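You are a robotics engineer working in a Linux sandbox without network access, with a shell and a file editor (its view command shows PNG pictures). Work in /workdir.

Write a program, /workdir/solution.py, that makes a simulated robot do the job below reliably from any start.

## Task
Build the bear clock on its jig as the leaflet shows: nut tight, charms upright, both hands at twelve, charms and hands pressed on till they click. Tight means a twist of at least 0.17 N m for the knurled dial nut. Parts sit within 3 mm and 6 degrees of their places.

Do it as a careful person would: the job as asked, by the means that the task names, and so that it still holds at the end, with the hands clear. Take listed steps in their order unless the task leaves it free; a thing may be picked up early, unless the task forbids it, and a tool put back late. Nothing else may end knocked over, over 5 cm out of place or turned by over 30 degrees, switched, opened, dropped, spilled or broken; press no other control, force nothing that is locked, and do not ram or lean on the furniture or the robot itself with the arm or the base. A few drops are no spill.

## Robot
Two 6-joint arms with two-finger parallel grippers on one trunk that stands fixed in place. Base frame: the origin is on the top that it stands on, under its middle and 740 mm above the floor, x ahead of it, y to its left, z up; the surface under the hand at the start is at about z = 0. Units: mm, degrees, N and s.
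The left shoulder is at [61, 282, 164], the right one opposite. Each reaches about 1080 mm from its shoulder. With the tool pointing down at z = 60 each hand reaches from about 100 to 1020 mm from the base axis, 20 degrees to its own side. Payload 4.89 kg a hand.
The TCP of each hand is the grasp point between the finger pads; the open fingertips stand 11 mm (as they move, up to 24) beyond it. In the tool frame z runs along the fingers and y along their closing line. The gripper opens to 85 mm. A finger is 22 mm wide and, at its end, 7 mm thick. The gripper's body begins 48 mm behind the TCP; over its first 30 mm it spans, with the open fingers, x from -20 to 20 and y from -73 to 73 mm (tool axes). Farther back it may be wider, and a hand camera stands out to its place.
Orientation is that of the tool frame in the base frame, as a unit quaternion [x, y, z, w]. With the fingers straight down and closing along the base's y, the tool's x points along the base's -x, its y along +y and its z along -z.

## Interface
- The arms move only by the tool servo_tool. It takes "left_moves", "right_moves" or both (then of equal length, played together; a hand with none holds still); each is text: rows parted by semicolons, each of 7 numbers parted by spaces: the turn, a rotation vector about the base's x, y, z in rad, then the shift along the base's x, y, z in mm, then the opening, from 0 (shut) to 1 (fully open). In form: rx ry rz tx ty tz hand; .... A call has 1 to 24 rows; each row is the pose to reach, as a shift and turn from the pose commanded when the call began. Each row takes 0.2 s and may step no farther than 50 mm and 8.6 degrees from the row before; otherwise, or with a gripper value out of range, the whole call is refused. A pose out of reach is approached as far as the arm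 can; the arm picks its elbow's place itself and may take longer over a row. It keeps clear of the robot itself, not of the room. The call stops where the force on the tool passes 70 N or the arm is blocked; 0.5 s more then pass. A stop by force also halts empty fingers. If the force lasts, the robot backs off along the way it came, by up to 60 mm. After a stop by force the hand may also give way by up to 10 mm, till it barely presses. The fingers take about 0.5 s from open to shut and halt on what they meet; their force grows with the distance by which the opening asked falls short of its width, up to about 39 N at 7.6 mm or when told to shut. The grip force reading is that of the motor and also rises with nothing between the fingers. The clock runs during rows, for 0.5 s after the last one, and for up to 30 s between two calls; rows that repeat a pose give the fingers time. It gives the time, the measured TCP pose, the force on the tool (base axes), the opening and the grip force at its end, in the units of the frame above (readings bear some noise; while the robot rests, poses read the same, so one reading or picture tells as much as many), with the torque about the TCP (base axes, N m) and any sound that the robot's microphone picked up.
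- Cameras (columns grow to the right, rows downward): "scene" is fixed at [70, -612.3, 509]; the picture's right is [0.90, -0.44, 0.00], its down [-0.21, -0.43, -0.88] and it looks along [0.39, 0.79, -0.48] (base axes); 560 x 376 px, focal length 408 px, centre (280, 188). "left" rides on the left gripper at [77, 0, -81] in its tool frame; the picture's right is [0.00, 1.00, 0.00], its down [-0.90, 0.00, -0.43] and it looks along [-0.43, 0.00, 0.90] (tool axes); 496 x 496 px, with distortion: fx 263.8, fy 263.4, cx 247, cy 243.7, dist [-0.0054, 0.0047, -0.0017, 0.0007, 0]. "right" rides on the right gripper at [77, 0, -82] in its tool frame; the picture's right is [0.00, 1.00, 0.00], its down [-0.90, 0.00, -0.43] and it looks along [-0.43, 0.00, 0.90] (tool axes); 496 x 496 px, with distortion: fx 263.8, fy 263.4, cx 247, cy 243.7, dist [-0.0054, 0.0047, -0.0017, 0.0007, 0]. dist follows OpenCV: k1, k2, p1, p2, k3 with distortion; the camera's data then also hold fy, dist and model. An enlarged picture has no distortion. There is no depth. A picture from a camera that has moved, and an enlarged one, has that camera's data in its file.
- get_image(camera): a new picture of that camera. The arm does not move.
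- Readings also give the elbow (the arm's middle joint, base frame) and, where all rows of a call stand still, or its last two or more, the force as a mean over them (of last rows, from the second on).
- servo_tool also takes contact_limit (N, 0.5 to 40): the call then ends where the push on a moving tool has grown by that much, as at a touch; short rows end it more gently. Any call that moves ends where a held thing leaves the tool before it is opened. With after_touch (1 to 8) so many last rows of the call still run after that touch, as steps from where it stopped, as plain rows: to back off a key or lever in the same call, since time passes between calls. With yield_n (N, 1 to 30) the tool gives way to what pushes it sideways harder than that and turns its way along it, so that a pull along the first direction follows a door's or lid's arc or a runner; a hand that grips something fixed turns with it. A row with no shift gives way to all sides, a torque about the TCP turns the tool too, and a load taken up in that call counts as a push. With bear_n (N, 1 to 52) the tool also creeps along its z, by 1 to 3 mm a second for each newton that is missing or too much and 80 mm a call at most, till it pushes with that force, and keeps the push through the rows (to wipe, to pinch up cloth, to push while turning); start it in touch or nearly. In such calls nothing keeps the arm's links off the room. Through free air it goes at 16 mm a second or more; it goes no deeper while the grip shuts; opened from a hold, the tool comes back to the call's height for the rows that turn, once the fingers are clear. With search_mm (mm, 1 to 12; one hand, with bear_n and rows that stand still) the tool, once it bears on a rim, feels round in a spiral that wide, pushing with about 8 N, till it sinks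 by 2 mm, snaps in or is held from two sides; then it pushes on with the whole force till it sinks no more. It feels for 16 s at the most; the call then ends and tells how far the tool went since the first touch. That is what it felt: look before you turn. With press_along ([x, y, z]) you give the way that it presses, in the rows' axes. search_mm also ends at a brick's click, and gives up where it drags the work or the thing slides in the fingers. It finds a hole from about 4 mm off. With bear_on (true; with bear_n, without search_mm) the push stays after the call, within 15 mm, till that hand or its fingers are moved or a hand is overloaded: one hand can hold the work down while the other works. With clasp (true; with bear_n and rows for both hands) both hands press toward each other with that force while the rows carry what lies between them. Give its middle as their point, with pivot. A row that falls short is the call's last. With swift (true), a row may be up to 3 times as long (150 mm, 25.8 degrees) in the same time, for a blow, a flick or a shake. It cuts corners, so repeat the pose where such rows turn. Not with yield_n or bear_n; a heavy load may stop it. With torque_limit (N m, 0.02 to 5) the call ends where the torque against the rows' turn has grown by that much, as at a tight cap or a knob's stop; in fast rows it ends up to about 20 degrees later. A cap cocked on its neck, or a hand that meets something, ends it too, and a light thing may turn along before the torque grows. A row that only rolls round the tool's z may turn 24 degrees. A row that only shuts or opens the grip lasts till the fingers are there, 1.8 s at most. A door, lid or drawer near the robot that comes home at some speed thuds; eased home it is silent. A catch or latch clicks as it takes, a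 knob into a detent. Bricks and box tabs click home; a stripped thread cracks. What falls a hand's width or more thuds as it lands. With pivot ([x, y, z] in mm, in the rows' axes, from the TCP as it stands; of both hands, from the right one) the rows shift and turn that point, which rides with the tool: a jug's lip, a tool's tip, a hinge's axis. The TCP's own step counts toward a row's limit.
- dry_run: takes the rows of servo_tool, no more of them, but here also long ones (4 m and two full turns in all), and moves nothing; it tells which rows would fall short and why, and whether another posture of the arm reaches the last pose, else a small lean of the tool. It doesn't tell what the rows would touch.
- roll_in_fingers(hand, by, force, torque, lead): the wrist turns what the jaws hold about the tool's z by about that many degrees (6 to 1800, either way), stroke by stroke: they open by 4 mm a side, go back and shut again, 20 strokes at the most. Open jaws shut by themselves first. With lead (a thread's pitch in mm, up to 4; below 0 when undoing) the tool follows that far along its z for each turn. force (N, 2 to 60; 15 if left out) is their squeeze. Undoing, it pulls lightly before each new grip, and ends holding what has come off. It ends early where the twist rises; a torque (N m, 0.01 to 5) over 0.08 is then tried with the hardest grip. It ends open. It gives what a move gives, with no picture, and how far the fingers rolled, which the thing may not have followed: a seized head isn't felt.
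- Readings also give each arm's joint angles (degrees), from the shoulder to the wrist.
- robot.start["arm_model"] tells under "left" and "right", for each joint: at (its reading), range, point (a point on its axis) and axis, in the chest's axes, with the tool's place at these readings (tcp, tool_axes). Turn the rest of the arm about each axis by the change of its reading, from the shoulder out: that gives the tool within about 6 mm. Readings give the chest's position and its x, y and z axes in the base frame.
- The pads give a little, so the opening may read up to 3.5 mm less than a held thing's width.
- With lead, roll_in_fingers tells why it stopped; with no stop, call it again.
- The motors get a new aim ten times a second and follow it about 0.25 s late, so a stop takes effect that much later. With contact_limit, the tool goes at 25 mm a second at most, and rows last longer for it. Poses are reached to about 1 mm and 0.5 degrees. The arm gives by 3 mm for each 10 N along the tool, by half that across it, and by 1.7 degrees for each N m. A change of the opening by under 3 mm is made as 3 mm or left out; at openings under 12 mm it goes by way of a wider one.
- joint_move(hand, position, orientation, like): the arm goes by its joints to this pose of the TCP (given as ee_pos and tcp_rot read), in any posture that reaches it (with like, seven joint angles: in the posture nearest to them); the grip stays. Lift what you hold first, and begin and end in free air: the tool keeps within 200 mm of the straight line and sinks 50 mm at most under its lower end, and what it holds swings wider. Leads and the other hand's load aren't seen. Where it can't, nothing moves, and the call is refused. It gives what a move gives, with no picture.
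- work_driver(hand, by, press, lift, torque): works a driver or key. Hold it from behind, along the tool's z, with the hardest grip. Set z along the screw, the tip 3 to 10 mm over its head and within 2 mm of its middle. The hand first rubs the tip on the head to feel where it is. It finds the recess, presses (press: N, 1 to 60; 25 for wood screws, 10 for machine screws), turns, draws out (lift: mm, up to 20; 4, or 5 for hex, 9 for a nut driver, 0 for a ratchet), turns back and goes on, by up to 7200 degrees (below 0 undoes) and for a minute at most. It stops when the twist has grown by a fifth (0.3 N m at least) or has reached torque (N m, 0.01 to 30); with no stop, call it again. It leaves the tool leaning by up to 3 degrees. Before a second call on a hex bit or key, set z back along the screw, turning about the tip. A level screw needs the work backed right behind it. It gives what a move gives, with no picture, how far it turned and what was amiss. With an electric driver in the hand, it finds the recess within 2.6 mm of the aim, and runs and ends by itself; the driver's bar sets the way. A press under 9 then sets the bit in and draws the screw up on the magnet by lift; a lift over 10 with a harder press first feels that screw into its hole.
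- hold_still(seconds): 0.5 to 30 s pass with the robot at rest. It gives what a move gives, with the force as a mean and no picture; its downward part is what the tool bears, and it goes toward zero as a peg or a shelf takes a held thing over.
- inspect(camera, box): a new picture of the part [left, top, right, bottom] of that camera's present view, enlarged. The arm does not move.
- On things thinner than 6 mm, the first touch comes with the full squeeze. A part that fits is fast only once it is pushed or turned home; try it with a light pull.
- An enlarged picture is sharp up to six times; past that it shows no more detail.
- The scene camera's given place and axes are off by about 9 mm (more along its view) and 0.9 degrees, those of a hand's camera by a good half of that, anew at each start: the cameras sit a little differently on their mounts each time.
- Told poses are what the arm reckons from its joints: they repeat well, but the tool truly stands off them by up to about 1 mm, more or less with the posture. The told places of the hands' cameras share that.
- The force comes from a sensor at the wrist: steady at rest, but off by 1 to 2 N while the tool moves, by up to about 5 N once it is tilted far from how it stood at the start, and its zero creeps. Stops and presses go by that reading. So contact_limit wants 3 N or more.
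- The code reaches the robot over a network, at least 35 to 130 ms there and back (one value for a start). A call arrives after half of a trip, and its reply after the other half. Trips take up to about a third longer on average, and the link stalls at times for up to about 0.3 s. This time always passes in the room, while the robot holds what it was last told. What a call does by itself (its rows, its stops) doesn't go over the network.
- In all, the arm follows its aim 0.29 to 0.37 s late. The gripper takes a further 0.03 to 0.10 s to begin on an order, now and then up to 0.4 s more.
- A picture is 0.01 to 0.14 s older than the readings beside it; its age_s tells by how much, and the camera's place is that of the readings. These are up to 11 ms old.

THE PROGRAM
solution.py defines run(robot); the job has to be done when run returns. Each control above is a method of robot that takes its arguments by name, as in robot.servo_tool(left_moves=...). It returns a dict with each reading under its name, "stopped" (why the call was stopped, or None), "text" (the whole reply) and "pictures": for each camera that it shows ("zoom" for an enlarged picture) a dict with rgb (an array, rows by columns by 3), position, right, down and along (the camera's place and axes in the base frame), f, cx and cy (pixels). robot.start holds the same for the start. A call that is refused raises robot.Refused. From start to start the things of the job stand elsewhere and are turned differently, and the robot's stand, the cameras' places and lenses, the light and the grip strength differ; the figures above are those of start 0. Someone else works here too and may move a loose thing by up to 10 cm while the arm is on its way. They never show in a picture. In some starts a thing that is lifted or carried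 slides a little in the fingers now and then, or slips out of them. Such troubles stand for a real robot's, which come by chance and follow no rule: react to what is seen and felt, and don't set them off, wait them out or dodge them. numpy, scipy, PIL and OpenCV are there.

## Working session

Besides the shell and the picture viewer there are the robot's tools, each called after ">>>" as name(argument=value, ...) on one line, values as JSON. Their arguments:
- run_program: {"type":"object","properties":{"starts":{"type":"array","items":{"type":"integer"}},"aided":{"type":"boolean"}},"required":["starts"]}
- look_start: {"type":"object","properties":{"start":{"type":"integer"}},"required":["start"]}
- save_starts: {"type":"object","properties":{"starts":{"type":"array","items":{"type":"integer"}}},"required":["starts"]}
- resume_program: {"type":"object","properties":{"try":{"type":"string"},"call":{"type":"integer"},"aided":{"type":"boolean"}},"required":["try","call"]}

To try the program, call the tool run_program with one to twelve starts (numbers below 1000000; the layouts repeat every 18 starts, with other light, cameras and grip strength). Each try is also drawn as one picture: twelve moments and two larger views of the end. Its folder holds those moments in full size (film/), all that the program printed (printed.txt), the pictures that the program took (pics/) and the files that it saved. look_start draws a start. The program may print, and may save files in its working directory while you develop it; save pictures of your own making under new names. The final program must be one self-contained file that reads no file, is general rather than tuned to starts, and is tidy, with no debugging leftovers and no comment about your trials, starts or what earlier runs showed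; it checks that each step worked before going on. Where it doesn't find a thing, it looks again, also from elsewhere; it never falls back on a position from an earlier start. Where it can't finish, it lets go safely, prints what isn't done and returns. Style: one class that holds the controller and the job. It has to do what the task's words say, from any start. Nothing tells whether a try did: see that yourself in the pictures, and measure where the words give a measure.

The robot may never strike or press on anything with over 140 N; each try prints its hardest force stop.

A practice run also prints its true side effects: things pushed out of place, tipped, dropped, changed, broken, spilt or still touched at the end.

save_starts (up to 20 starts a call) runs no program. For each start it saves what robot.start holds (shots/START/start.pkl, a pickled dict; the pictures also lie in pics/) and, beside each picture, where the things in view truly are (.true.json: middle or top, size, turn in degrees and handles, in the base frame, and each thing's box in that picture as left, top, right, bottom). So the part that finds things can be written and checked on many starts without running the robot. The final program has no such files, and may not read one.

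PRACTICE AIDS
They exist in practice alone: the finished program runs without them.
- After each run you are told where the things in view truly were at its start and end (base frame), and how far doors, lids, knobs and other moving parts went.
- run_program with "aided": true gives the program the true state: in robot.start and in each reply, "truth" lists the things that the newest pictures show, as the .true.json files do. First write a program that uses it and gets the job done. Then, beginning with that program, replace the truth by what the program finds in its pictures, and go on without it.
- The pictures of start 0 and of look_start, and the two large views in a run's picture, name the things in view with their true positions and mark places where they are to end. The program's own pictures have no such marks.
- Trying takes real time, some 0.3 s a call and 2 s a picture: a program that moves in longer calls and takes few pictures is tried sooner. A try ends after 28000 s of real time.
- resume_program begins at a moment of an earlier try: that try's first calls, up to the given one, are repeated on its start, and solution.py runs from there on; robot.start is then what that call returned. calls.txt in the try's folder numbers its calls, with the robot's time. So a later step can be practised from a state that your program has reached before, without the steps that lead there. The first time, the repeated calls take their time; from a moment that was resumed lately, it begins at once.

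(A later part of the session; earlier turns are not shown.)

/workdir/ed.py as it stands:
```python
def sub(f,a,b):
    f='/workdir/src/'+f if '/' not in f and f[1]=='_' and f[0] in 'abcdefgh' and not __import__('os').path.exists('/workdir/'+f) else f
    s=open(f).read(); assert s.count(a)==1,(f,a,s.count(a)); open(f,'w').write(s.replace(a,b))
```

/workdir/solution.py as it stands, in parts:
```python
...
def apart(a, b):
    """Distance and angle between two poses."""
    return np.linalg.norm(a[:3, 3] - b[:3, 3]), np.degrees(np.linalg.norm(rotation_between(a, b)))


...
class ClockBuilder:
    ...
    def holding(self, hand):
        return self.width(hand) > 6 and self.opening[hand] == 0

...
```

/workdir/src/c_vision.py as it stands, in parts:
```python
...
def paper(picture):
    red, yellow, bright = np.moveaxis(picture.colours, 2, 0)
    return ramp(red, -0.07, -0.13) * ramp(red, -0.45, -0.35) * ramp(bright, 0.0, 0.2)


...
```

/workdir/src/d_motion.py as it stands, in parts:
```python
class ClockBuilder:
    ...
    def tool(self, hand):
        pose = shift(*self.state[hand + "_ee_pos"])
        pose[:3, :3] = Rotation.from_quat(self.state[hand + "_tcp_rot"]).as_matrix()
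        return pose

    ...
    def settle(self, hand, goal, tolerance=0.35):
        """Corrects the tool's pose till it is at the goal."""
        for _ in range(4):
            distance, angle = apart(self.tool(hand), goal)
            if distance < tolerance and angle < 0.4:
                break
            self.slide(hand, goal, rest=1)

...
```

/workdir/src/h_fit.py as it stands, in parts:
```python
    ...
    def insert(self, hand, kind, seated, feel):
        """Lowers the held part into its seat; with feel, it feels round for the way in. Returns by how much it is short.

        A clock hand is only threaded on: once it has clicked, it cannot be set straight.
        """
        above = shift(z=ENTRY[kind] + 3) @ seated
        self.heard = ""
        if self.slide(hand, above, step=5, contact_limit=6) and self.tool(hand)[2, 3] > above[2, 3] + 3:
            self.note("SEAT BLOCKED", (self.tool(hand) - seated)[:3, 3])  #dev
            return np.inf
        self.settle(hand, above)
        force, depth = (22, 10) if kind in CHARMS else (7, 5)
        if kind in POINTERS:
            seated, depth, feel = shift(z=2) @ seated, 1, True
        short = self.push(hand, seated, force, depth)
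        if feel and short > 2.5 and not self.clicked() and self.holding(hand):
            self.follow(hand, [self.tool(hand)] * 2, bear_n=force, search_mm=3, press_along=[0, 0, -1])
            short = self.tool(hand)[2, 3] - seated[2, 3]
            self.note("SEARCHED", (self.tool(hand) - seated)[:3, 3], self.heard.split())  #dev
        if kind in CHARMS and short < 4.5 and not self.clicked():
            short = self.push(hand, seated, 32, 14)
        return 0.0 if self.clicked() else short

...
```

```bash
cd /workdir; cat src/g_grasp.py
```

```text
    # ------------------------------------------------------------------------ picking up and putting down

    def gripper_gaps(self, tools, opening, bodies):
        """For each tool pose, how far the gripper stays from the bodies."""
        local = gripper_spheres(opening)
        centres = apply_each(tools, local[:, :3])
        near = [body for body in bodies if distance_to(body, tools[:, :3, 3]).min() < 190]
        gaps = [(distance_to(body, centres) - local[:, 3] - 4 * (local[:, 3] > 10)).min(1) for body in near]
        return np.min(gaps + [np.full(len(tools), 190.0)], 0)

    def reachable(self, hand, tools, opening, bodies, margin=0.7, load=NO_LOAD):
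        return self.clearance(hand, joints_for(hand, tools), bodies, opening, load).min() > margin

    def round_part(self, part):
        """The obstacles that count while a loose part is being taken."""
        others = [hint.place for group in self.hints.values() for hint in group]
        return (self.obstacles(["clutter"] + ["movement"] * (part.kind == "movement"))
                + [column(shift(*place), 17, -10, 9) for place in others if 60 < np.linalg.norm(place - part.pose[:3, 3]) < 200])

    def round_seat(self, kind):
        """The obstacles that count while a part is being seated."""
        return self.obstacles(["clutter", "spindle", "movement"] + ["jig"] * (kind == "movement"))

    def can_seat(self, hand, kind, seated, width, margin):
        return (self.reachable(hand, [seated, shift(z=50) @ seated], width + 5, self.round_seat(kind), margin)
                and self.reachable(hand, shift(z=-15) @ seated, width, []))

    def crowd(self, part):
        """Points round a part at which all its pictures show some other thing."""
        steps = np.arange(-54, 55, 3.0)
        points = apply(part.pose, KINDS[part.kind].middle) + np.array(list(product(steps, steps, (-8, -3, 2, 7))))
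        points = points[points[:, 2] > 1]
        for picture in part.pictures:
            own = cv2.dilate(silhouette(picture, KINDS[part.kind].layers, part.pose), np.ones((15, 15), np.uint8)) > 0
            if len(points):
                points = points[sample(membership(picture, "other") * ~own * (1 - picture.robot), project(picture, points)) > 0.6]
        return points

    def grip_costs(self, part, tools, widths):
        """What it costs to take a part with the tool in each pose: for leaning, for neighbours and for earlier failures."""
        costs, crowd = np.degrees(np.arccos(np.clip(-tools[:, 2, 2], -1, 1))) / 25, self.crowd(part)
        for index, (tool, width) in enumerate(zip(tools, widths)):
            x, y, z = apply(inverse(tool), crowd).T
            costs[index] += min(40, ((np.abs(x) < 13) & (np.abs(y) < (width + PLAY) / 2 + 9) & (z < fingertip(width) + 1)).sum()) / 4
        for failed in self.failed_grips:
            costs += 3 * (np.linalg.norm(tools[:, :3, 3] - failed[:3, 3], axis=1) < 25) * (np.abs(tools[:, :3, 1] @ failed[:3, 1]) > 0.95)
        return costs

    def grip_choices(self, part, seat):
        """Clear ways to take a part, the best first: (hand, grip, whether it can go straight to its seat)."""
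        grips = [grip for grip in KINDS[part.kind].grips if (part.pose @ grip.pose)[2, 2] < -0.3]
        yield from self.clear_grips(part, seat, grips)
        for roll in (14, 26):
            yield from self.clear_grips(part, seat, [askew(grip, side * roll) for grip in grips if grip.plain for side in (1, -1)])

    def clear_grips(self, part, seat, grips):
        local = np.array([grip.approach for grip in grips])
        widths, pitches, plain, costs = np.array([(grip.width, grip.pitch, grip.plain, grip.cost) for grip in grips]).T
        tools, place = part.pose @ local, part.pose[:3, 3]
        bodies, cramped = self.round_part(part), np.zeros(len(grips))
        usable, direct = np.ones(len(grips), bool), (plain > 0) & (np.abs(pitches) <= 10 * (part.kind in CLICKING))
        for width in np.unique(widths.round()):
            group = widths.round() == width
            usable[group] = np.minimum(*(self.gripper_gaps(tools[group], width + extra, bodies) for extra in (0, PLAY))) > 0.9
            group &= usable & direct
            if group.any():
                direct[group] = self.gripper_gaps(seat @ local[group], width + 5, self.round_seat(part.kind)) > 0.9
            if group.any() and part.kind in CHARMS:
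                cramped[group] = 10 * ramp(self.gripper_gaps(seat @ local[group], width + 6, self.room["mounted"]), 4.5, 0)
        costs[usable] += self.grip_costs(part, tools[usable], widths[usable])
        costs += np.maximum(pitches / 25, -pitches / 12)
        choices = []
        for hand in self.calibrated:
            at_part, at_seat = joints_for(hand, tools)[:, 5], joints_for(hand, seat @ local)[:, 5]
            fetching = costs + self.awkwardness(hand, place) + np.abs(at_part - self.joints(hand)[5]) / 300
            seating = fetching + cramped + self.awkwardness(hand, seat[:3, 3]) + np.abs(at_seat - at_part) / 300 + np.abs(pitches) / 10
            choices += [(fetching[index] + 7.5, index, hand, False) for index in np.flatnonzero(usable & np.isfinite(fetching))]
            choices += [(seating[index] - part.relayed * 20, index, hand, True) for index in np.flatnonzero(usable & direct & np.isfinite(seating))]
        for cost, index, hand, straight in sorted(choices):
            tool, width = tools[index], widths[index]
            way = [tool, tool @ shift(z=-20), tool @ shift(z=-STANDOFF), shift(z=12) @ tool @ shift(z=-STANDOFF)]
            if self.reachable(hand, way, width + PLAY, bodies) and (not straight or self.can_seat(hand, part.kind, seat @ local[index], width, 0.7)):
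                self.note("grip", hand, straight, "cost", cost, "dir", round(yaw_of(local[index] @ DOWN)), "pitch", pitches[index], "own", grips[index].cost)  #dev
                yield hand, grips[index], straight

    def approach(self, part, seat):
        """Goes to the stand-off of the best grip that an arm gets to. Returns that choice, or three times None."""
        balked = []
        for hand, grip, straight in self.grip_choices(part, seat):
            standoff = part.pose @ grip.approach @ shift(z=-STANDOFF)
            if not any(hand == other and apart(standoff, pose)[1] < 25 for other, pose in balked):
                self.set_opening(hand, grip.width + PLAY)
                if self.travel(hand, standoff, ["movement"] * (part.kind == "movement")) and self.attainable(hand, [part.pose @ grip.approach]):
                    return hand, grip, straight
                balked.append((hand, standoff))
            if len(balked) > 6:
                break
        return None, None, None

    def holding(self, hand):
        return self.width(hand) > 6 and self.opening[hand] == 0

    def let_go(self, hand, play=7.0):
        self.set_opening(hand, self.width(hand) + play)
        self.load[hand] = NO_LOAD

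    def lower_till_borne(self, hand):
        """Lowers what the hand holds till something bears it."""
        if self.holding(hand):
            now = self.tool(hand)
            self.slide(hand, shift(z=fingertip(0) - now[2, 3]) @ now, step=4, contact_limit=4)

    def close_on(self, hand, goal, width, narrower=4.0):
        """Feels forward to a pose and shuts the fingers. Tells whether they hold something of about the width."""
        opening = self.opening[hand]
        self.slide(hand, goal @ shift(z=-20))
        self.slide(hand, goal, step=4, rest=1, contact_limit=6)
        self.note("down", (self.tool(hand) - goal)[:3, 3], self.state["stopped"] is not None)  #dev
        if apart(self.tool(hand), goal)[0] < 2.5:
            self.set_opening(hand, 0)
            self.note("shut", self.width(hand), width)  #dev
            if -narrower < self.width(hand) - width < 4:
                return True
            self.set_opening(hand, opening)
        self.failed_grips.append(goal)
        self.slide(hand, goal @ shift(z=-STANDOFF), step=15)
        return False

    def pick(self, hand, part, grip):
        """From the stand-off, checks that the part is still there and lifts it. Tells whether it is held.

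        A part that is hidden or glares from here is taken once a second look has found it unmoved.
        """
        model = KINDS[part.kind]
        picture = self.photograph(hand, apply(part.pose, model.centre), model.length[1] + 45)
        pose, merit = fit_part([picture], part.kind, part.pose, (4, 4, 0.02, 0.02, 0.02, 3))
        self.note("standoff", merit, _show(pose), (pose - part.pose)[:3, 3])  #dev
        if merit < 0.4:
            pose = part.pose
            self.unconfirmed.append(pose[:3, 3])
            if (np.linalg.norm(self.unconfirmed - pose[:3, 3], axis=1) < 3).sum() < 2:
                return False
        if not self.close_on(hand, pose @ grip.approach, grip.width, 4 if abs(grip.pitch) < 100 else 0.45 * grip.width):
            return False
        self.follow(hand, [shift(z=rise) @ pose @ grip.approach @ shift(z=-back) for rise, back in ((4, 0), (12, 0), (12, 18), (12, STANDOFF))])
        self.load[hand] = spheres_at(apply(inverse(grip.pose), model.hull[::len(model.hull) // 24]), 3)
        return self.holding(hand)

    def take(self, part, seat):
        """Picks a part up: returns the hand, the grip and whether it suits the seat. If that fails, looks again and returns three times None."""
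        hand, grip, straight = self.approach(part, seat)
        if hand is None:
            self.note("NO GRIP", part.kind, _show(part.pose))  #dev
            self.nudge(part)
        elif self.pick(hand, part, grip):
            return hand, grip, straight
        self.recover(self.active, part.kind, part.pose[:3, 3])
        return None, None, None

    def ways_out(self, start, bodies):
        """The level directions in which a part can slide from a point, those that lead to most room first."""
        ways = lifted(ring(1, 24), 0)
        tracks = start + np.arange(0, NUDGE + 1, 10)[:, None, None] * ways
        below, above = (np.min([distance_to(body, tracks + [0, 0, rise]) for body in bodies[1:] + PEDESTALS], 0) for rise in (0, 62))
        out = np.min([np.linalg.norm((tracks - shoulder)[..., :2], axis=2) for shoulder in SHOULDER.values()], 0)
        merit = np.minimum(below, 30) + np.minimum(above, 40) + np.minimum(out, 300)
        good = (below.min(0) > np.clip(below[0] - 2, 0, 16)) & (merit[-1] > merit[0] - 1)
        return ways[good][np.argsort(self.random.uniform(0, 8, 24)[good] - merit[-1, good])]

    def nudges(self, part):
        """Clear ways to push a part toward more room with the shut fingers: the hand and the tool's poses."""
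        hull, middle = apply(part.pose, KINDS[part.kind].hull), apply(part.pose, KINDS[part.kind].middle) * [1, 1, 0]
        bodies, spheres, bottom, top = self.round_part(part), gripper_spheres(0), hull[:, 2].min(), hull[:, 2].max()
        tools = np.array([turn("z", bearing) @ turn("y", lean) @ turn("z", spin) @ DOWN @ shift(z=-fingertip(0))
                          for lean, bearing, spin in product(range(8, 70, 12), range(0, 360, 20), range(0, 360, 45))])
        centres = apply_each(tools, spheres[:, :3])
        for way, height in product(self.ways_out(middle + [0, 0, bottom + 3], bodies), (bottom + 3, top - 7)):
            lift = height - centres[:, spheres[:, 3] == 0, 2].min(1)
            low = centres[..., 2] - spheres[:, 3] + lift[:, None] < top
            back = np.where(low, centres @ way + spheres[:, 3], -np.inf).max(1) - ((hull - middle) @ way).min() + 2
            starts = tools.copy()
            starts[:, :3, 3] += middle + np.outer(lift, [0, 0, 1]) - np.outer(back, way)
            strokes = np.stack([starts @ shift(z=-STANDOFF), starts, shift(*way * NUDGE) @ starts], 1)
            clear = np.min([self.gripper_gaps(strokes[:, index], 0, bodies) for index in range(3)], 0) > 0.9
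            for stroke, hand in product(strokes[clear][np.argsort(back[clear])], self.calibrated):
                if self.reachable(hand, stroke, 0, bodies):
                    yield hand, stroke
                    break

    def nudge(self, part):
        """Pushes a part that no grip reaches out of its corner."""
        for _, (hand, (standoff, start, end)) in zip(range(6), self.nudges(part)):
            self.note("NUDGE", hand, _show(start @ DOWN), (end - start)[:3, 3])  #dev
            self.set_opening(hand, 2)
            if self.travel(hand, standoff) and self.attainable(hand, [start, between(start, end, 0.5)]):
                if not self.slide(hand, start, step=4, rest=1, contact_limit=5):
                    self.slide(hand, end, step=4, contact_limit=6)
                self.slide(hand, self.tool(hand) @ shift(z=-STANDOFF), step=15)
                self.set_opening(hand, 25)
                return

    def measure_held(self, hand, kind, held):
        """How a part sits in the fingers, starting from how it is thought to; None if it cannot be told."""
        model = KINDS[kind]
        picture = self.photograph(hand, apply(self.tool(hand) @ held, model.centre), model.length[1] + 25)
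        tool, pads = self.tool(hand), shift(z=fingertip(self.width(hand)) - 3)
        best = fit_part([picture], kind, tool @ held, (2, 2, 2, 0.03, 0.03, 5), tool)
        first = best[1]  #dev
        for x, z, pitch, yaw in product((0, -4, 4), (0, 4), (0, -15, 15), (0, -8, 8, -15, 15) if kind in POINTERS else [0]):
            if best[1] < 0.7 or (x, z, pitch) == (0, 0, 0):
                guess = tool @ shift(x, 0, z) @ pads @ turn("y", pitch) @ inverse(pads) @ held @ turn("z", yaw)
                pose, merit = fit_part([picture], kind, guess, (3, 3, 3, 0.5, 5, 10), tool)
                slid = np.linalg.norm(apply(pose - tool @ held, model.middle))
                best = max(best, (pose, merit - 0.04 - 0.012 * slid), key=lambda found: found[1])
        self.note("held", first, best[1], apply(inverse(tool) @ best[0], model.middle) - apply(held, model.middle), np.degrees(rotation_between(held, inverse(tool) @ best[0])))  #dev
        return inverse(tool) @ best[0] if best[1] > 0.35 else None

    def free_spots(self, seat):
        """Places on the bare table from which a hand can take a part to the seat, the best first."""
        hand = min(self.calibrated, key=lambda hand: self.awkwardness(hand, seat[:3, 3]) - 1.4 * (hand != self.active))
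        spots = np.array([(x, self.jig[1, 3] - SIDE[self.main] * y, 0) for x in range(180, 601, 20) for y in range(-60, 501, 20)], float)
        spots = spots[np.abs(np.linalg.norm(spots - SHOULDER[hand], axis=1) - 570) < 240]
        room = np.min([distance_to(body, spots + [0, 0, 5]) for body in self.obstacles(("table", "clutter")) + PEDESTALS], 0)
        for group in self.hints.values():
            for hint in group:
                room = np.minimum(room, np.linalg.norm(spots - hint.place, axis=1) - 35)
        bare = np.zeros(len(spots))
        around = spots[:, None] + lifted(np.vstack([ring(12, 6), ring(26, 12), ring(40, 18)]), 0)
        for picture in self.bench:
            table = (np.hypot(picture.colours[..., 0], picture.colours[..., 1]) < 0.12) * (1 - picture.robot)
            bare = np.maximum(bare, sample(table.astype(np.float32), project(picture, around)).mean(1))
        merit = np.minimum(room, 70) + 300 * bare - np.linalg.norm(spots - seat[:3, 3], axis=1) / 20 + self.random.uniform(0, 10, len(spots))
        return spots[room > 20][np.argsort(-merit[room > 20])]

    def set_down(self, hand, kind, held, seat):
        """Puts the held part on a free spot, as nearly face up as the gripper allows."""
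        model, opening, bodies = KINDS[kind], self.width(hand) + 7, self.obstacles(("clutter",))
        face, spheres, spots = held[:3, 2], gripper_spheres(opening), self.free_spots(seat)
        by_faces = int(abs(face[1]) > 0.7)
        wanted = np.degrees(np.arctan2(face[by_faces], -face[2]))
        spots = spots[np.linalg.norm(spots - SHOULDER[hand], axis=1) < 900][:40]
        for short, spot, yaw in product((0, 20, 40, 50, 60, 80, 90, 100, 110, 120), spots, self.random.permutation(12) * 30):
            tool = turn("z", yaw) @ turn("yx"[by_faces], wanted - np.sign(wanted) * min(short, abs(wanted))) @ DOWN
            if short == 0:
                tool = twist([0, 0, 0, *np.degrees(np.cross(tool[:3, :3] @ face, [0, 0, 1]))]) @ tool
            lowest = apply(tool @ held, model.hull)[:, 2].min()
            drop = max(0.0, lowest + 1 - (apply(tool, spheres[:, :3])[:, 2] - 1.2 * spheres[:, 3]).min())
            tool = shift(*(spot - apply(tool @ held, model.middle))[:2], drop - lowest) @ tool
            way = [shift(z=45) @ tool, tool, shift(z=8) @ tool @ shift(z=-STANDOFF)]
            if drop < 1.5 + min(short, 60) / 5 and self.reachable(hand, way, opening, bodies, 0.5) and self.travel(hand, way[0]):
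                self.note("set down", spot, "short", short, "lean", wanted, "drop", drop)  #dev
                self.slide(hand, shift(z=6) @ tool)
                self.slide(hand, shift(z=-3 * (drop == 0)) @ tool, step=1.2, contact_limit=3.5)
                self.let_go(hand)
                self.slide(hand, way[2], step=15)
                self.hints[kind].append(Record(place=spot + [0, 0, 10], votes=RELAYED))
                self.nut_face = tool[:3, :3] @ face if kind == "nut" else self.nut_face
                return
            if not self.holding(hand):
                return self.recover(hand, kind, self.tool(hand)[:3, 3])
        raise RuntimeError("there is no room to put the %s down" % kind)

    def recover(self, hand, kind, place):
        """After a part was missed or lost: looks afresh round the place where it was."""
        self.note("RECOVER", kind, place, self.state["stopped"])  #dev
        self.load[hand] = NO_LOAD
        if self.opening[hand] == 0:
            self.set_opening(hand, 25)
        self.forget(kind, place)
        line = np.array([(*place[:2], z) for z in range(120, -3, -2)], float)
        inside = np.min([distance_to(body, line) for body in self.obstacles(IMAGINED)], 0) < 0
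        self.gather_hints(self.look_round(hand, line[np.argmax(inside)] + [0, 0, 12], 360, 480, [25, 25]))
```

```bash
cd /workdir; python3 - <<'E'
from ed import sub
sub('/workdir/src/d_motion.py','''        """Corrects the tool's pose till it is at the goal."""
        for _ in range(4):
            distance, angle = apart(self.tool(hand), goal)
            if distance < tolerance and angle < 0.4:
                break
''','''        """Corrects the tool's pose till it is at the goal or bears on something."""
        for _ in range(4):
            distance, angle = apart(self.tool(hand), goal)
            if (distance < tolerance and angle < 0.4) or np.linalg.norm(self.state[hand + "_ft_force"]) > 12:
                break
''')
sub('/workdir/src/h_fit.py','''        self.settle(hand, above)
        force, depth''','''        self.settle(hand, above)
        if not self.holding(hand):
            return np.inf
        force, depth''')
E
grep -n "settle(" src/*.py | cut -c1-120; python3 build.py final; wc solution.py; grep -n "#" solution.py | grep -v "# ---" | cut -c1-160; awk 'length>140' solution.py | wc -l; awk 'length>120' solution.py | wc -l
python3 - <<'E'
import ast,re,collections
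src=open('/workdir/solution.py').read()
t=ast.parse(src)
names=collections.Counter(re.findall(r'[A-Za-z_][A-Za-z_0-9]*',src))
for n in ast.walk(t):
    if isinstance(n,(ast.FunctionDef,ast.ClassDef)) and names[n.name]<2: print('unused def',n.name)
    if isinstance(n,ast.FunctionDef):
        st={x.id for x in ast.walk(n) if isinstance(x,ast.Name) and isinstance(x.ctx,ast.Store)}|{a.arg for a in n.args.args}
        ld={x.id for x in ast.walk(n) if isinstance(x,ast.Name) and isinstance(x.ctx,ast.Load)}
        u=st-ld-{'_','self'}
        if u: print('unused var',n.name,u)
for n in t.body:
    if isinstance(n,ast.Assign):
        for x in ast.walk(n):
            if isinstance(x,ast.Name) and isinstance(x.ctx,ast.Store) and names[x.id]<2: print('unused const',x.id)
st={x.attr for x in ast.walk(t) if isinstance(x,ast.Attribute) and isinstance(x.ctx,ast.Store)}
ld={x.attr for x in ast.walk(t) if isinstance(x,ast.Attribute) and isinstance(x.ctx,ast.Load)}
print('attrs stored only',st-ld)
defs={n.name for n in ast.walk(t) if isinstance(n,ast.FunctionDef)}
print('self attrs undefined',{x.attr for x in ast.walk(t) if isinstance(x,ast.Attribute) and isinstance(x.value,ast.Name) and x.value.id=='self'}-st-defs)
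import builtins
glob={x.id for n in t.body for x in ast.walk(n) if isinstance(x,ast.Name) and isinstance(x.ctx,ast.Store)}|defs|{a.arg for x in ast.walk(t) if isinstance(x,ast.arguments) for a in x.args+x.kwonlyargs+([x.vararg] if x.vararg else [])+([x.kwarg] if x.kwarg else [])}|set(dir(builtins))
print('undefined',{x.id for x in ast.walk(t) if isinstance(x,ast.Name)}-glob)
E
```

```text
src/d_motion.py:165:    def settle(self, hand, goal, tolerance=0.35):
src/h_fit.py:82:        self.settle(hand, above)
src/h_fit.py:148:        self.settle(hand, shift(z=12) @ touching, 0.7)
src/j_job.py:35:            self.settle(hand, tool)
2059 lines
  2059  13984 114677 solution.py
169:# Spheres on the links: steps sideways, along the upper arm, the forearm, the wrist link and the
170:# tool; then the radius, and the number of the link. The first is the heel of the upper arm, which
171:# passes over the bare dial but not over what is mounted on it.
274:# How things look from above: outlines painted in turn, 1 for their colour and -1 for its absence.
283:# The same for a dial that leans, as groups of points: on both sides of its rim, and of its printed patches.
289:# The small parts. layers: outlines with the heights between which they stand; length and area: the
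290:# limits of what a picture shows of the part, from any side.
304:# Where a part is taken on the pads: how far behind their tips, and how far aside of their middle.
381:# How far above its seat a part first meets what it goes on.
388:# A dial that swings in the grip: how steeply it hangs, and leans at last on the posts; the way of its ear up from lying.
14
99
unused var paper {'yellow'}
unused def __init__
unused var clear_grips {'cost'}
attrs stored only set()
self attrs undefined set()
undefined {'np', 'ClockBuilder', 'product', 'trouble', 'Record', 'Rotation', 'partial', 'cv2'}
```

```bash
cd /workdir; cat src/i_dial.py; cat build.py
```

```text
    # ------------------------------------------------------------------------ the dial

    def relocate_dial(self):
        """Looks at the dial afresh, first where it is thought to be."""
        hand = min(self.calibrated, key=lambda hand: self.awkwardness(hand, self.dial[:3, 3]) + 3 * (hand != self.active))
        pictures = self.look_round(hand, self.dial[:3, 3], 400, 480, (25, 25))
        pose, agreement, _ = fit_pose(pictures, self.dial, printed(DIAL_EDGES), [8, 5, 3, 2, 1])
        self.note("dial again", agreement, _show(pose))  #dev
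        for slant in (None, 22, 35):
            if agreement < 0.55:
                pictures += self.overview(slant) if slant else []
                pose = self.find_dial(pictures)
                agreement = float(pose is not None)
        if pose is None:
            raise RuntimeError("the dial is nowhere to be seen")
        self.dial, self.room["dial"] = pose, dial_solids(pose)
        if not self.block_known:
            self.find_block(pictures + self.bench)

    def sight_spindle(self):
        """The dial's seat, from how the movement lies in its nest."""
        nest = self.jig @ shift(z=NEST_FLOOR)
        pictures = self.look_round(self.main, apply(nest, [0, 0, 20]), 240, 170, (28, 28))
        pose, merit = fit_part(pictures, "movement", nest, (2, 2, 1, 0.02, 0.02, 2))
        self.note("spindle", merit, _show(inverse(nest) @ pose))  #dev
        if merit < 0.35:
            raise RuntimeError("the movement is no longer in its nest")
        return planar(*pose[:2, 3], DIAL_TOP, yaw_of(pose))

    def lifting_way(self, grip, tool):
        """Tool poses that take the gripped dial into the air."""
        if not grip.hinged:
            return [shift(z=rise) @ tool for rise in np.linspace(6, max(60, 150 - self.dial[2, 3]), 14)]
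        ear = self.dial @ grip.ear
        upright = planar(*ear[:3, 3], yaw_of(ear))
        way = [between(ear, upright, min(1, index / 8)) for index in range(len(RAISING))]
        way = [shift(*upright[:3, :3] @ (step * [1 - grip.drag, 1, 1])) @ pose @ inverse(ear) @ tool for pose, step in zip(way, RAISING)]
        return way + [shift(z=rise) @ way[-1] for rise in range(10, 107, 16)]

    def dial_grips(self, seat):
        """The ways in which the dial can be taken and seated, the best first: (seat, grip, hand).

        Where nothing else is left, the seat is one a quarter or half turn off, to take the dial from anew.
        """
        def failures(choice):
            ends = [pose @ choice[1].pose for pose in (self.dial, choice[0])]
            return sum(apart(end, failed)[0] < 25 for end in ends for failed in self.failed_grips)

        bodies, round_seat = self.obstacles(("clutter", "dial")), self.obstacles(("clutter", "dial", "jig", "spindle"))
        seats, hands = [seat @ turn("z", yaw) for yaw in (0, 90, -90, 180)], sorted(self.calibrated, key=lambda hand: hand != self.main)
        for goal, grip, hand in sorted(product(seats, ear_grips(), hands), key=failures):
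            tool = shift(z=2.5 * grip.hinged) @ self.dial @ grip.pose
            up, down, hanging = self.lifting_way(grip, tool), laying_way(grip, goal), apply(swung(grip, HANGING), DIAL_POINTS)
            if (self.reachable(hand, [tool, tool @ shift(z=-STANDOFF)], grip.opening, bodies)
                    and self.reachable(hand, [tool, *up[::3]], EAR_WIDTH, bodies)
                    and self.reachable(hand, [*down[::2], goal @ grip.pose], 70, round_seat)
                    and (not grip.hinged or self.reachable(hand, up[-7:], EAR_WIDTH, [], 0.7, spheres_at(hanging, 24))
                         and self.reachable(hand, down[:2], EAR_WIDTH, [], -5, spheres_at(hanging, 8)))):
                self.note("dial grip", hand, grip.hinged, grip.drag, _show(grip.pose @ DOWN), "seat turned", round(yaw_of(inverse(seat) @ goal)))  #dev
                yield goal, grip, hand

    def take_dial(self, hand, grip):
        """From the stand-off, checks that the dial is still there and lifts it. Returns the way it took, if it is held."""
        picture = self.photograph(hand, self.dial[:3, 3], 900)
        pose, agreement, _ = fit_pose([picture], self.dial, printed(DIAL_EDGES), [4, 3, 2, 1], slack=[3, 3, 1, 0.3, 0.3, 3])
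        self.note("dial standoff", agreement, _show(pose))  #dev
        if agreement < 0.4:
            return None
        self.dial = planar(*pose[:2, 3], 9, yaw_of(pose)) if pose[2, 3] < 11.5 and tilt_of(pose) < 1.5 else pose
        if not self.close_on(hand, self.dial @ grip.pose, EAR_WIDTH):
            return None
        way = [self.tool(hand), *self.lifting_way(grip, self.tool(hand))]
        self.follow(hand, way[1:])
        self.room["dial"] = []
        return way if self.holding(hand) else None

    def measure_dial(self, hand, held):
        """How the dial sits in the fingers; as it was thought to, if the picture does not tell."""
        picture = self.photograph(hand, apply(self.tool(hand), [40, 0, 0]), 900)
        tool = self.tool(hand)
        fits = [fit_pose([picture], tool @ turn("y", droop) @ turn("z", yaw) @ held, printed(DIAL_EDGES), [6, 4, 3, 2, 1, 0.7])
                for droop in range(-18, 19, 2) for yaw in (0, -4, 4)]
        pose, agreement, _ = max(fits, key=lambda found: found[1])
        self.note("dial held", agreement, _show(pose), _show(inverse(tool @ held) @ pose))  #dev
        return inverse(tool) @ pose if agreement > 0.4 else held

    def carry_dial(self, hand, grip, seat):
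        """Carries the lifted dial to above the spindle. Returns how it is held, or None if it does not get there."""
        held = self.measure_dial(hand, swung(grip, HANGING * grip.hinged))
        self.load[hand] = spheres_at(apply(held, DIAL_POINTS), 7.1)
        if grip.hinged:
            over, down, *way = laying_way(grip, seat, apart(held, swung(grip, 0))[1])
            there, held = self.travel(hand, over, pace=0.5), swung(grip, LEANING)
            if there and self.follow(hand, line_between(over, down, 12, 6) + way, contact_limit=10):
                there = False
                self.slide(hand, over, step=8)
        else:
            there = self.travel(hand, shift(z=70) @ seat @ inverse(held), pace=0.5)
        return held if there and self.holding(hand) else None

    def lower_dial(self, hand, grip, seat, held):
        """Threads the dial over the spindle and on to the boss, measuring it on the way. Tells whether it is down."""
        def tool_at(height):
            return seat @ at_ear(grip, shift(-0.0013 * height ** 2 * grip.hinged, 0, height)) @ inverse(level)

        top = 92 if grip.hinged else 48
        for heights in ([top], [top], np.arange(top, 20, -3), np.arange(20, -1, -2)):
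            held = self.measure_dial(hand, held)
            swing = np.degrees(np.arcsin((self.tool(hand) @ held @ grip.ear)[2, 0])) * grip.hinged
            level = held @ at_ear(grip, turn("y", swing))
            if not self.holding(hand) or apart(self.tool(hand), tool_at(heights[0]))[0] > (45 if heights[0] == top else 12):
                return False
            self.slide(hand, tool_at(heights[0]), step=6, rest=1)
            self.follow(hand, [tool_at(height) for height in [*heights, heights[-1]]], contact_limit=8)
            held = level @ at_ear(grip, turn("y", -grip.hinged * heights[-1] / 3.8))
        for radius in (1.0, 2.0, 3.0, None):
            proud = (self.tool(hand) @ self.measure_dial(hand, held))[2, 3] - DIAL_TOP
            if radius is None or not 2.5 < proud < 10:
                return proud < 2.5
            self.note("WIGGLE", radius)  #dev
            self.follow(hand, [seat @ planar(x, y, 0, radius * (-1) ** (step // 3)) @ inverse(level)
                               for step, (x, y) in enumerate(ring(radius, 18))] + [tool_at(0)] * 2)

    def seat_dial(self, hand, grip, seat, way_up):
        """Puts the lifted dial on the movement and lets go; if it does not get there, puts it back."""
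        held = self.carry_dial(hand, grip, seat)
        above = self.tool(hand)
        if held is not None:
            self.dial = seat
            for _ in range(3):
                if self.lower_dial(hand, grip, seat, held) or not self.holding(hand):
                    break
                self.note("DIAL RETRY")  #dev
                self.slide(hand, above, step=6)
            else:
                self.lower_till_borne(hand)
        elif self.holding(hand) and self.travel(hand, way_up[-1], pace=0.5):
            self.note("DIAL PUT BACK")  #dev
            self.failed_grips.append(seat @ grip.pose)
            self.follow(hand, way_up[::-1], contact_limit=10)
        else:
            self.dial = planar(*(self.tool(hand) @ inverse(grip.pose))[:2, 3], 30, 0)
            self.lower_till_borne(hand)
        self.let_go(hand, 16)
        self.slide(hand, self.tool(hand) @ shift(z=-STANDOFF - 10), step=10)

    def mount_dial(self):
        self.make_room()
        origin, seat = self.dial[:3, 3], self.sight_spindle()
        for _ in range(9):
            self.relocate_dial()
            distance, angle = apart(self.dial, seat)
            if distance < 3 and angle < 4:
                self.dial = planar(*self.dial[:2, 3], DIAL_TOP, yaw_of(self.dial))
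                self.gather_hints(self.look_round(self.main, [*origin[:2], 20], 420, 520, (25, 25)))
                return self.make_room()
            for goal, grip, hand in self.dial_grips(seat):
                self.set_opening(hand, grip.opening)
                if self.travel(hand, self.dial @ grip.pose @ shift(z=-STANDOFF)) and self.attainable(hand, [self.dial @ grip.pose]):
                    way = self.take_dial(hand, grip)
                    if way:
                        self.seat_dial(hand, grip, goal, way)
                    break
        raise RuntimeError("the dial does not go on to the movement")
"""build.py [experiment.py] -> dev solution.py ; build.py final -> clean solution.py"""
import sys,glob,re
def source(final=False):
    L=''.join(open(f).read() for f in sorted(glob.glob('/workdir/src/*.py'))).splitlines(True)
    return ''.join(l.replace('  #final','') for l in L if not l.rstrip().endswith('#dev' if final else '#final'))
if __name__=='__main__':
    s=source()
    if sys.argv[1]=='final': s=source(True)
    else: s+=open('/workdir/dev.py').read()+'\n'+open(sys.argv[1]).read()
    open('/workdir/solution.py','w').write(s); compile(s,'solution.py','exec'); print(len(s.splitlines()),'lines')
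```

```bash
cd /workdir; grep -n -A4 "^def paper" src/*.py | cut -c1-170; awk 'length>130 {print FILENAME":"FNR": "length}' solution.py | wc -l; awk 'length>130' solution.py
```

```text
src/c_vision.py:104:def paper(picture):
src/c_vision.py-105-    red, yellow, bright = np.moveaxis(picture.colours, 2, 0)
src/c_vision.py-106-    return ramp(red, -0.07, -0.13) * ramp(red, -0.45, -0.35) * ramp(bright, 0.0, 0.2)
src/c_vision.py-107-
src/c_vision.py-108-
43
MAST = [column(np.eye(4), 48, 0, 85), solid(shift(-10), 94, 40, 75, 125, 20), column(shift(-8, 0, 105) @ turn("y", -13), 28, 0, 750),
    + [circle(13.5, 0, 16, (side * 80.2, 91.5)) for side in (1, -1)] + [circle(5.9, 0, 10, (side * 34.4, 22)) for side in (1, -1)])
              + [(lifted(np.vstack([*(ring(radius, 10, ear * 1.05) for ear in EARS), (MUZZLE + [0, 43]) * scale - [0, 43]]), 0), sign)
STAR = np.vstack([np.array([[0.87, 15.26], [0, 16.14], [-0.87, 15.26], [-4.63, 7.71], [-5.9, 6.78]]) @ turn("z", -72 * point)[:2, :2]
HEART = mirrored([[0, -12.62], [2.22, -11.76], [3.95, -10.14], [8.94, -5.19], [10.54, -3.48], [12.05, -1.67], [13.29, 0.35], [14.14, 2.55],
                  [14.51, 4.87], [14.37, 7.24], [13.17, 9.23], [11.5, 10.83], [9.59, 12.06], [7.26, 12.11], [5.04, 11.47], [3.19, 10.19],
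BEAR = mirrored([[0, -13.2], [4.28, -13.42], [6.47, -13.28], [8.64, -12.72], [10.67, -11.83], [12.51, -10.63], [14.07, -9.07], [15.09, -7.16],
                 [15.73, -5.1], [16.04, -2.97], [15.83, -0.9], [15.15, 1.14], [14.9, 3.3], [15.86, 5.2], [16.01, 7.3], [15.63, 9.35],
                 [14.47, 11.03], [12.78, 11.84], [11.01, 12.11], [9.3, 11.53], [7.83, 10.09], [6.55, 8.22], [4.21, 8.38], [0, 8.92]]) + [0, 1.75]
BEAR_FACE = np.vstack([along(ring(1, 48) * [4.84, 3.85] + [0, -4.22], 17.25, 28)] + [circle(1.67, 17.25, 12, (x, 9.32)) for x in (-11.54, 11.54)])
def part_model(layers, length, area, directions=dict.fromkeys(range(0, 360, 6), 0), peg=0.0, period=360, front=(), details=(), hub=False):
    return np.vstack([ring(radius, 12, corner, 180 + 90 * index)[:4] for index, corner in enumerate(rectangle(half - radius, half - radius))])
        steps = [shift(*apply(turn("y", -angle), [215.5 - angle / 3.65, 0, 4.5]) - [217.4, 0, 5.6]) for angle in np.linspace(swing, LEANING, 14)]
    walls = [solid(pose, 40, 40, 0, NEST_FLOOR - 0.5)] + [solid(pose @ shift(x, y), 11.5, 11.5, 0, 52) for x, y in rectangle(25, 25)]
    stiffness = np.r_[np.full(6, 1e3) if slack is None else slack, [10] * 3, [1] * 3, np.full(2 * len(pictures), 0.25)][free] ** -2.0
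        pose, agreement, _ = fit_pose(pictures, pose, printed(edges), [14, 9, 6, 4, 3, 2][loose:], FREE if loose else FLAT, calibrate)
    behind, ahead = sample(silhouette(picture, shape.layers, pose), pixels[:, None] + np.array([[-1.6], [1.6]]) * normals[:, None]).T / 255
            points, pixels, normals, found = find_edges(picture, picture.smooth, edges, pose, picture.camera, max(2.0, 0.9 * scale))
                                       for bearing in np.arange(count) * 360 / count for yaw in range(0, period, 12)], degrees=True).as_matrix()
            near = distance_to(body, centres[:, len(LINKS) - 1]) < (np.inf if body.half[2] > 20 or len(self.load[hand]) > 30 else 260)
                               for group in (pictures[-1:], pictures)[:len(pictures)]), key=lambda found: found[0], default=(0, None))
        found = [search(pictures, pale_wood, DIAL_PLAN, DIAL_EDGES, height, range(0, 360, 6), loose=True) for height in (69, 40, 9)]
        found = [search(pictures, dark_wood, BLOCK_PLAN, BLOCK_EDGES, 60, [yaw], [(self.jig, 130), (self.dial, 60)]) for yaw in range(0, 90, 10)]
        taken = [((self.dial @ offset)[:3, 3], 19 if name == kind else 10 * (kind not in POINTERS)) for name, offset in self.mounted]
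        if (support in ("leaflet", "mast", "walls") or place[0] < -30 or any(np.linalg.norm((place - spot)[:2]) < radius for spot, radius in taken)
                or any(distance_to(body, place) < 0 for body in PEDESTALS + self.room["unexplored"][::3] * ("leaflet" in self.room))):
            costs[index] += min(40, ((np.abs(x) < 13) & (np.abs(y) < (width + PLAY) / 2 + 9) & (z < fingertip(width) + 1)).sum()) / 4
            costs += 3 * (np.linalg.norm(tools[:, :3, 3] - failed[:3, 3], axis=1) < 25) * (np.abs(tools[:, :3, 1] @ failed[:3, 1]) > 0.95)
            yield from self.clear_grips(part, seat, [askew(grip, side * roll) for grip in grips if grip.plain for side in (1, -1)])
            seating = fetching + cramped + self.awkwardness(hand, seat[:3, 3]) + np.abs(at_seat - at_part) / 300 + np.abs(pitches) / 10
            choices += [(seating[index] - part.relayed * 20, index, hand, True) for index in np.flatnonzero(usable & direct & np.isfinite(seating))]
            if self.reachable(hand, way, width + PLAY, bodies) and (not straight or self.can_seat(hand, part.kind, seat @ local[index], width, 0.7)):
                if self.travel(hand, standoff, ["movement"] * (part.kind == "movement")) and self.attainable(hand, [part.pose @ grip.approach]):
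        self.follow(hand, [shift(z=rise) @ pose @ grip.approach @ shift(z=-back) for rise, back in ((4, 0), (12, 0), (12, 18), (12, STANDOFF))])
        """Picks a part up: returns the hand, the grip and whether it suits the seat. If that fails, looks again and returns three times None."""
        below, above = (np.min([distance_to(body, tracks + [0, 0, rise]) for body in bodies[1:] + PEDESTALS], 0) for rise in (0, 62))
        spots = np.array([(x, self.jig[1, 3] - SIDE[self.main] * y, 0) for x in range(180, 601, 20) for y in range(-60, 501, 20)], float)
        merit = np.minimum(room, 70) + 300 * bare - np.linalg.norm(spots - seat[:3, 3], axis=1) / 20 + self.random.uniform(0, 10, len(spots))
        if best[0] is None and kind in CHARMS and membership(picture, kind)[silhouette(picture, model.layers, seat) > 0].mean() > 0.4:
        way = [shift(*upright[:3, :3] @ (step * [1 - grip.drag, 1, 1])) @ pose @ inverse(ear) @ tool for pose, step in zip(way, RAISING)]
        seats, hands = [seat @ turn("z", yaw) for yaw in (0, 90, -90, 180)], sorted(self.calibrated, key=lambda hand: hand != self.main)
                if self.travel(hand, self.dial @ grip.pose @ shift(z=-STANDOFF)) and self.attainable(hand, [self.dial @ grip.pose]):
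            reply = self.command("roll_in_fingers", hand=hand, by=-360 if tight else 720, force=15, torque=NUT_TORQUE, lead=1 - 2 * tight)
```

```bash
cd /workdir; python3 - <<'E'
from ed import sub
sub('/workdir/src/c_vision.py','''def paper(picture):
    red, yellow, bright''','''def paper(picture):
    red, _, bright''')
sub('/workdir/src/g_grasp.py','for cost, index, hand, straight in sorted(choices):','for _, index, hand, straight in sorted(choices):')
sub('/workdir/src/g_grasp.py','"cost", cost, "dir"','"cost", _, "dir"')
E
python3 build.py final; cp -r src tmp/src_056
```

```text
2059 lines
```

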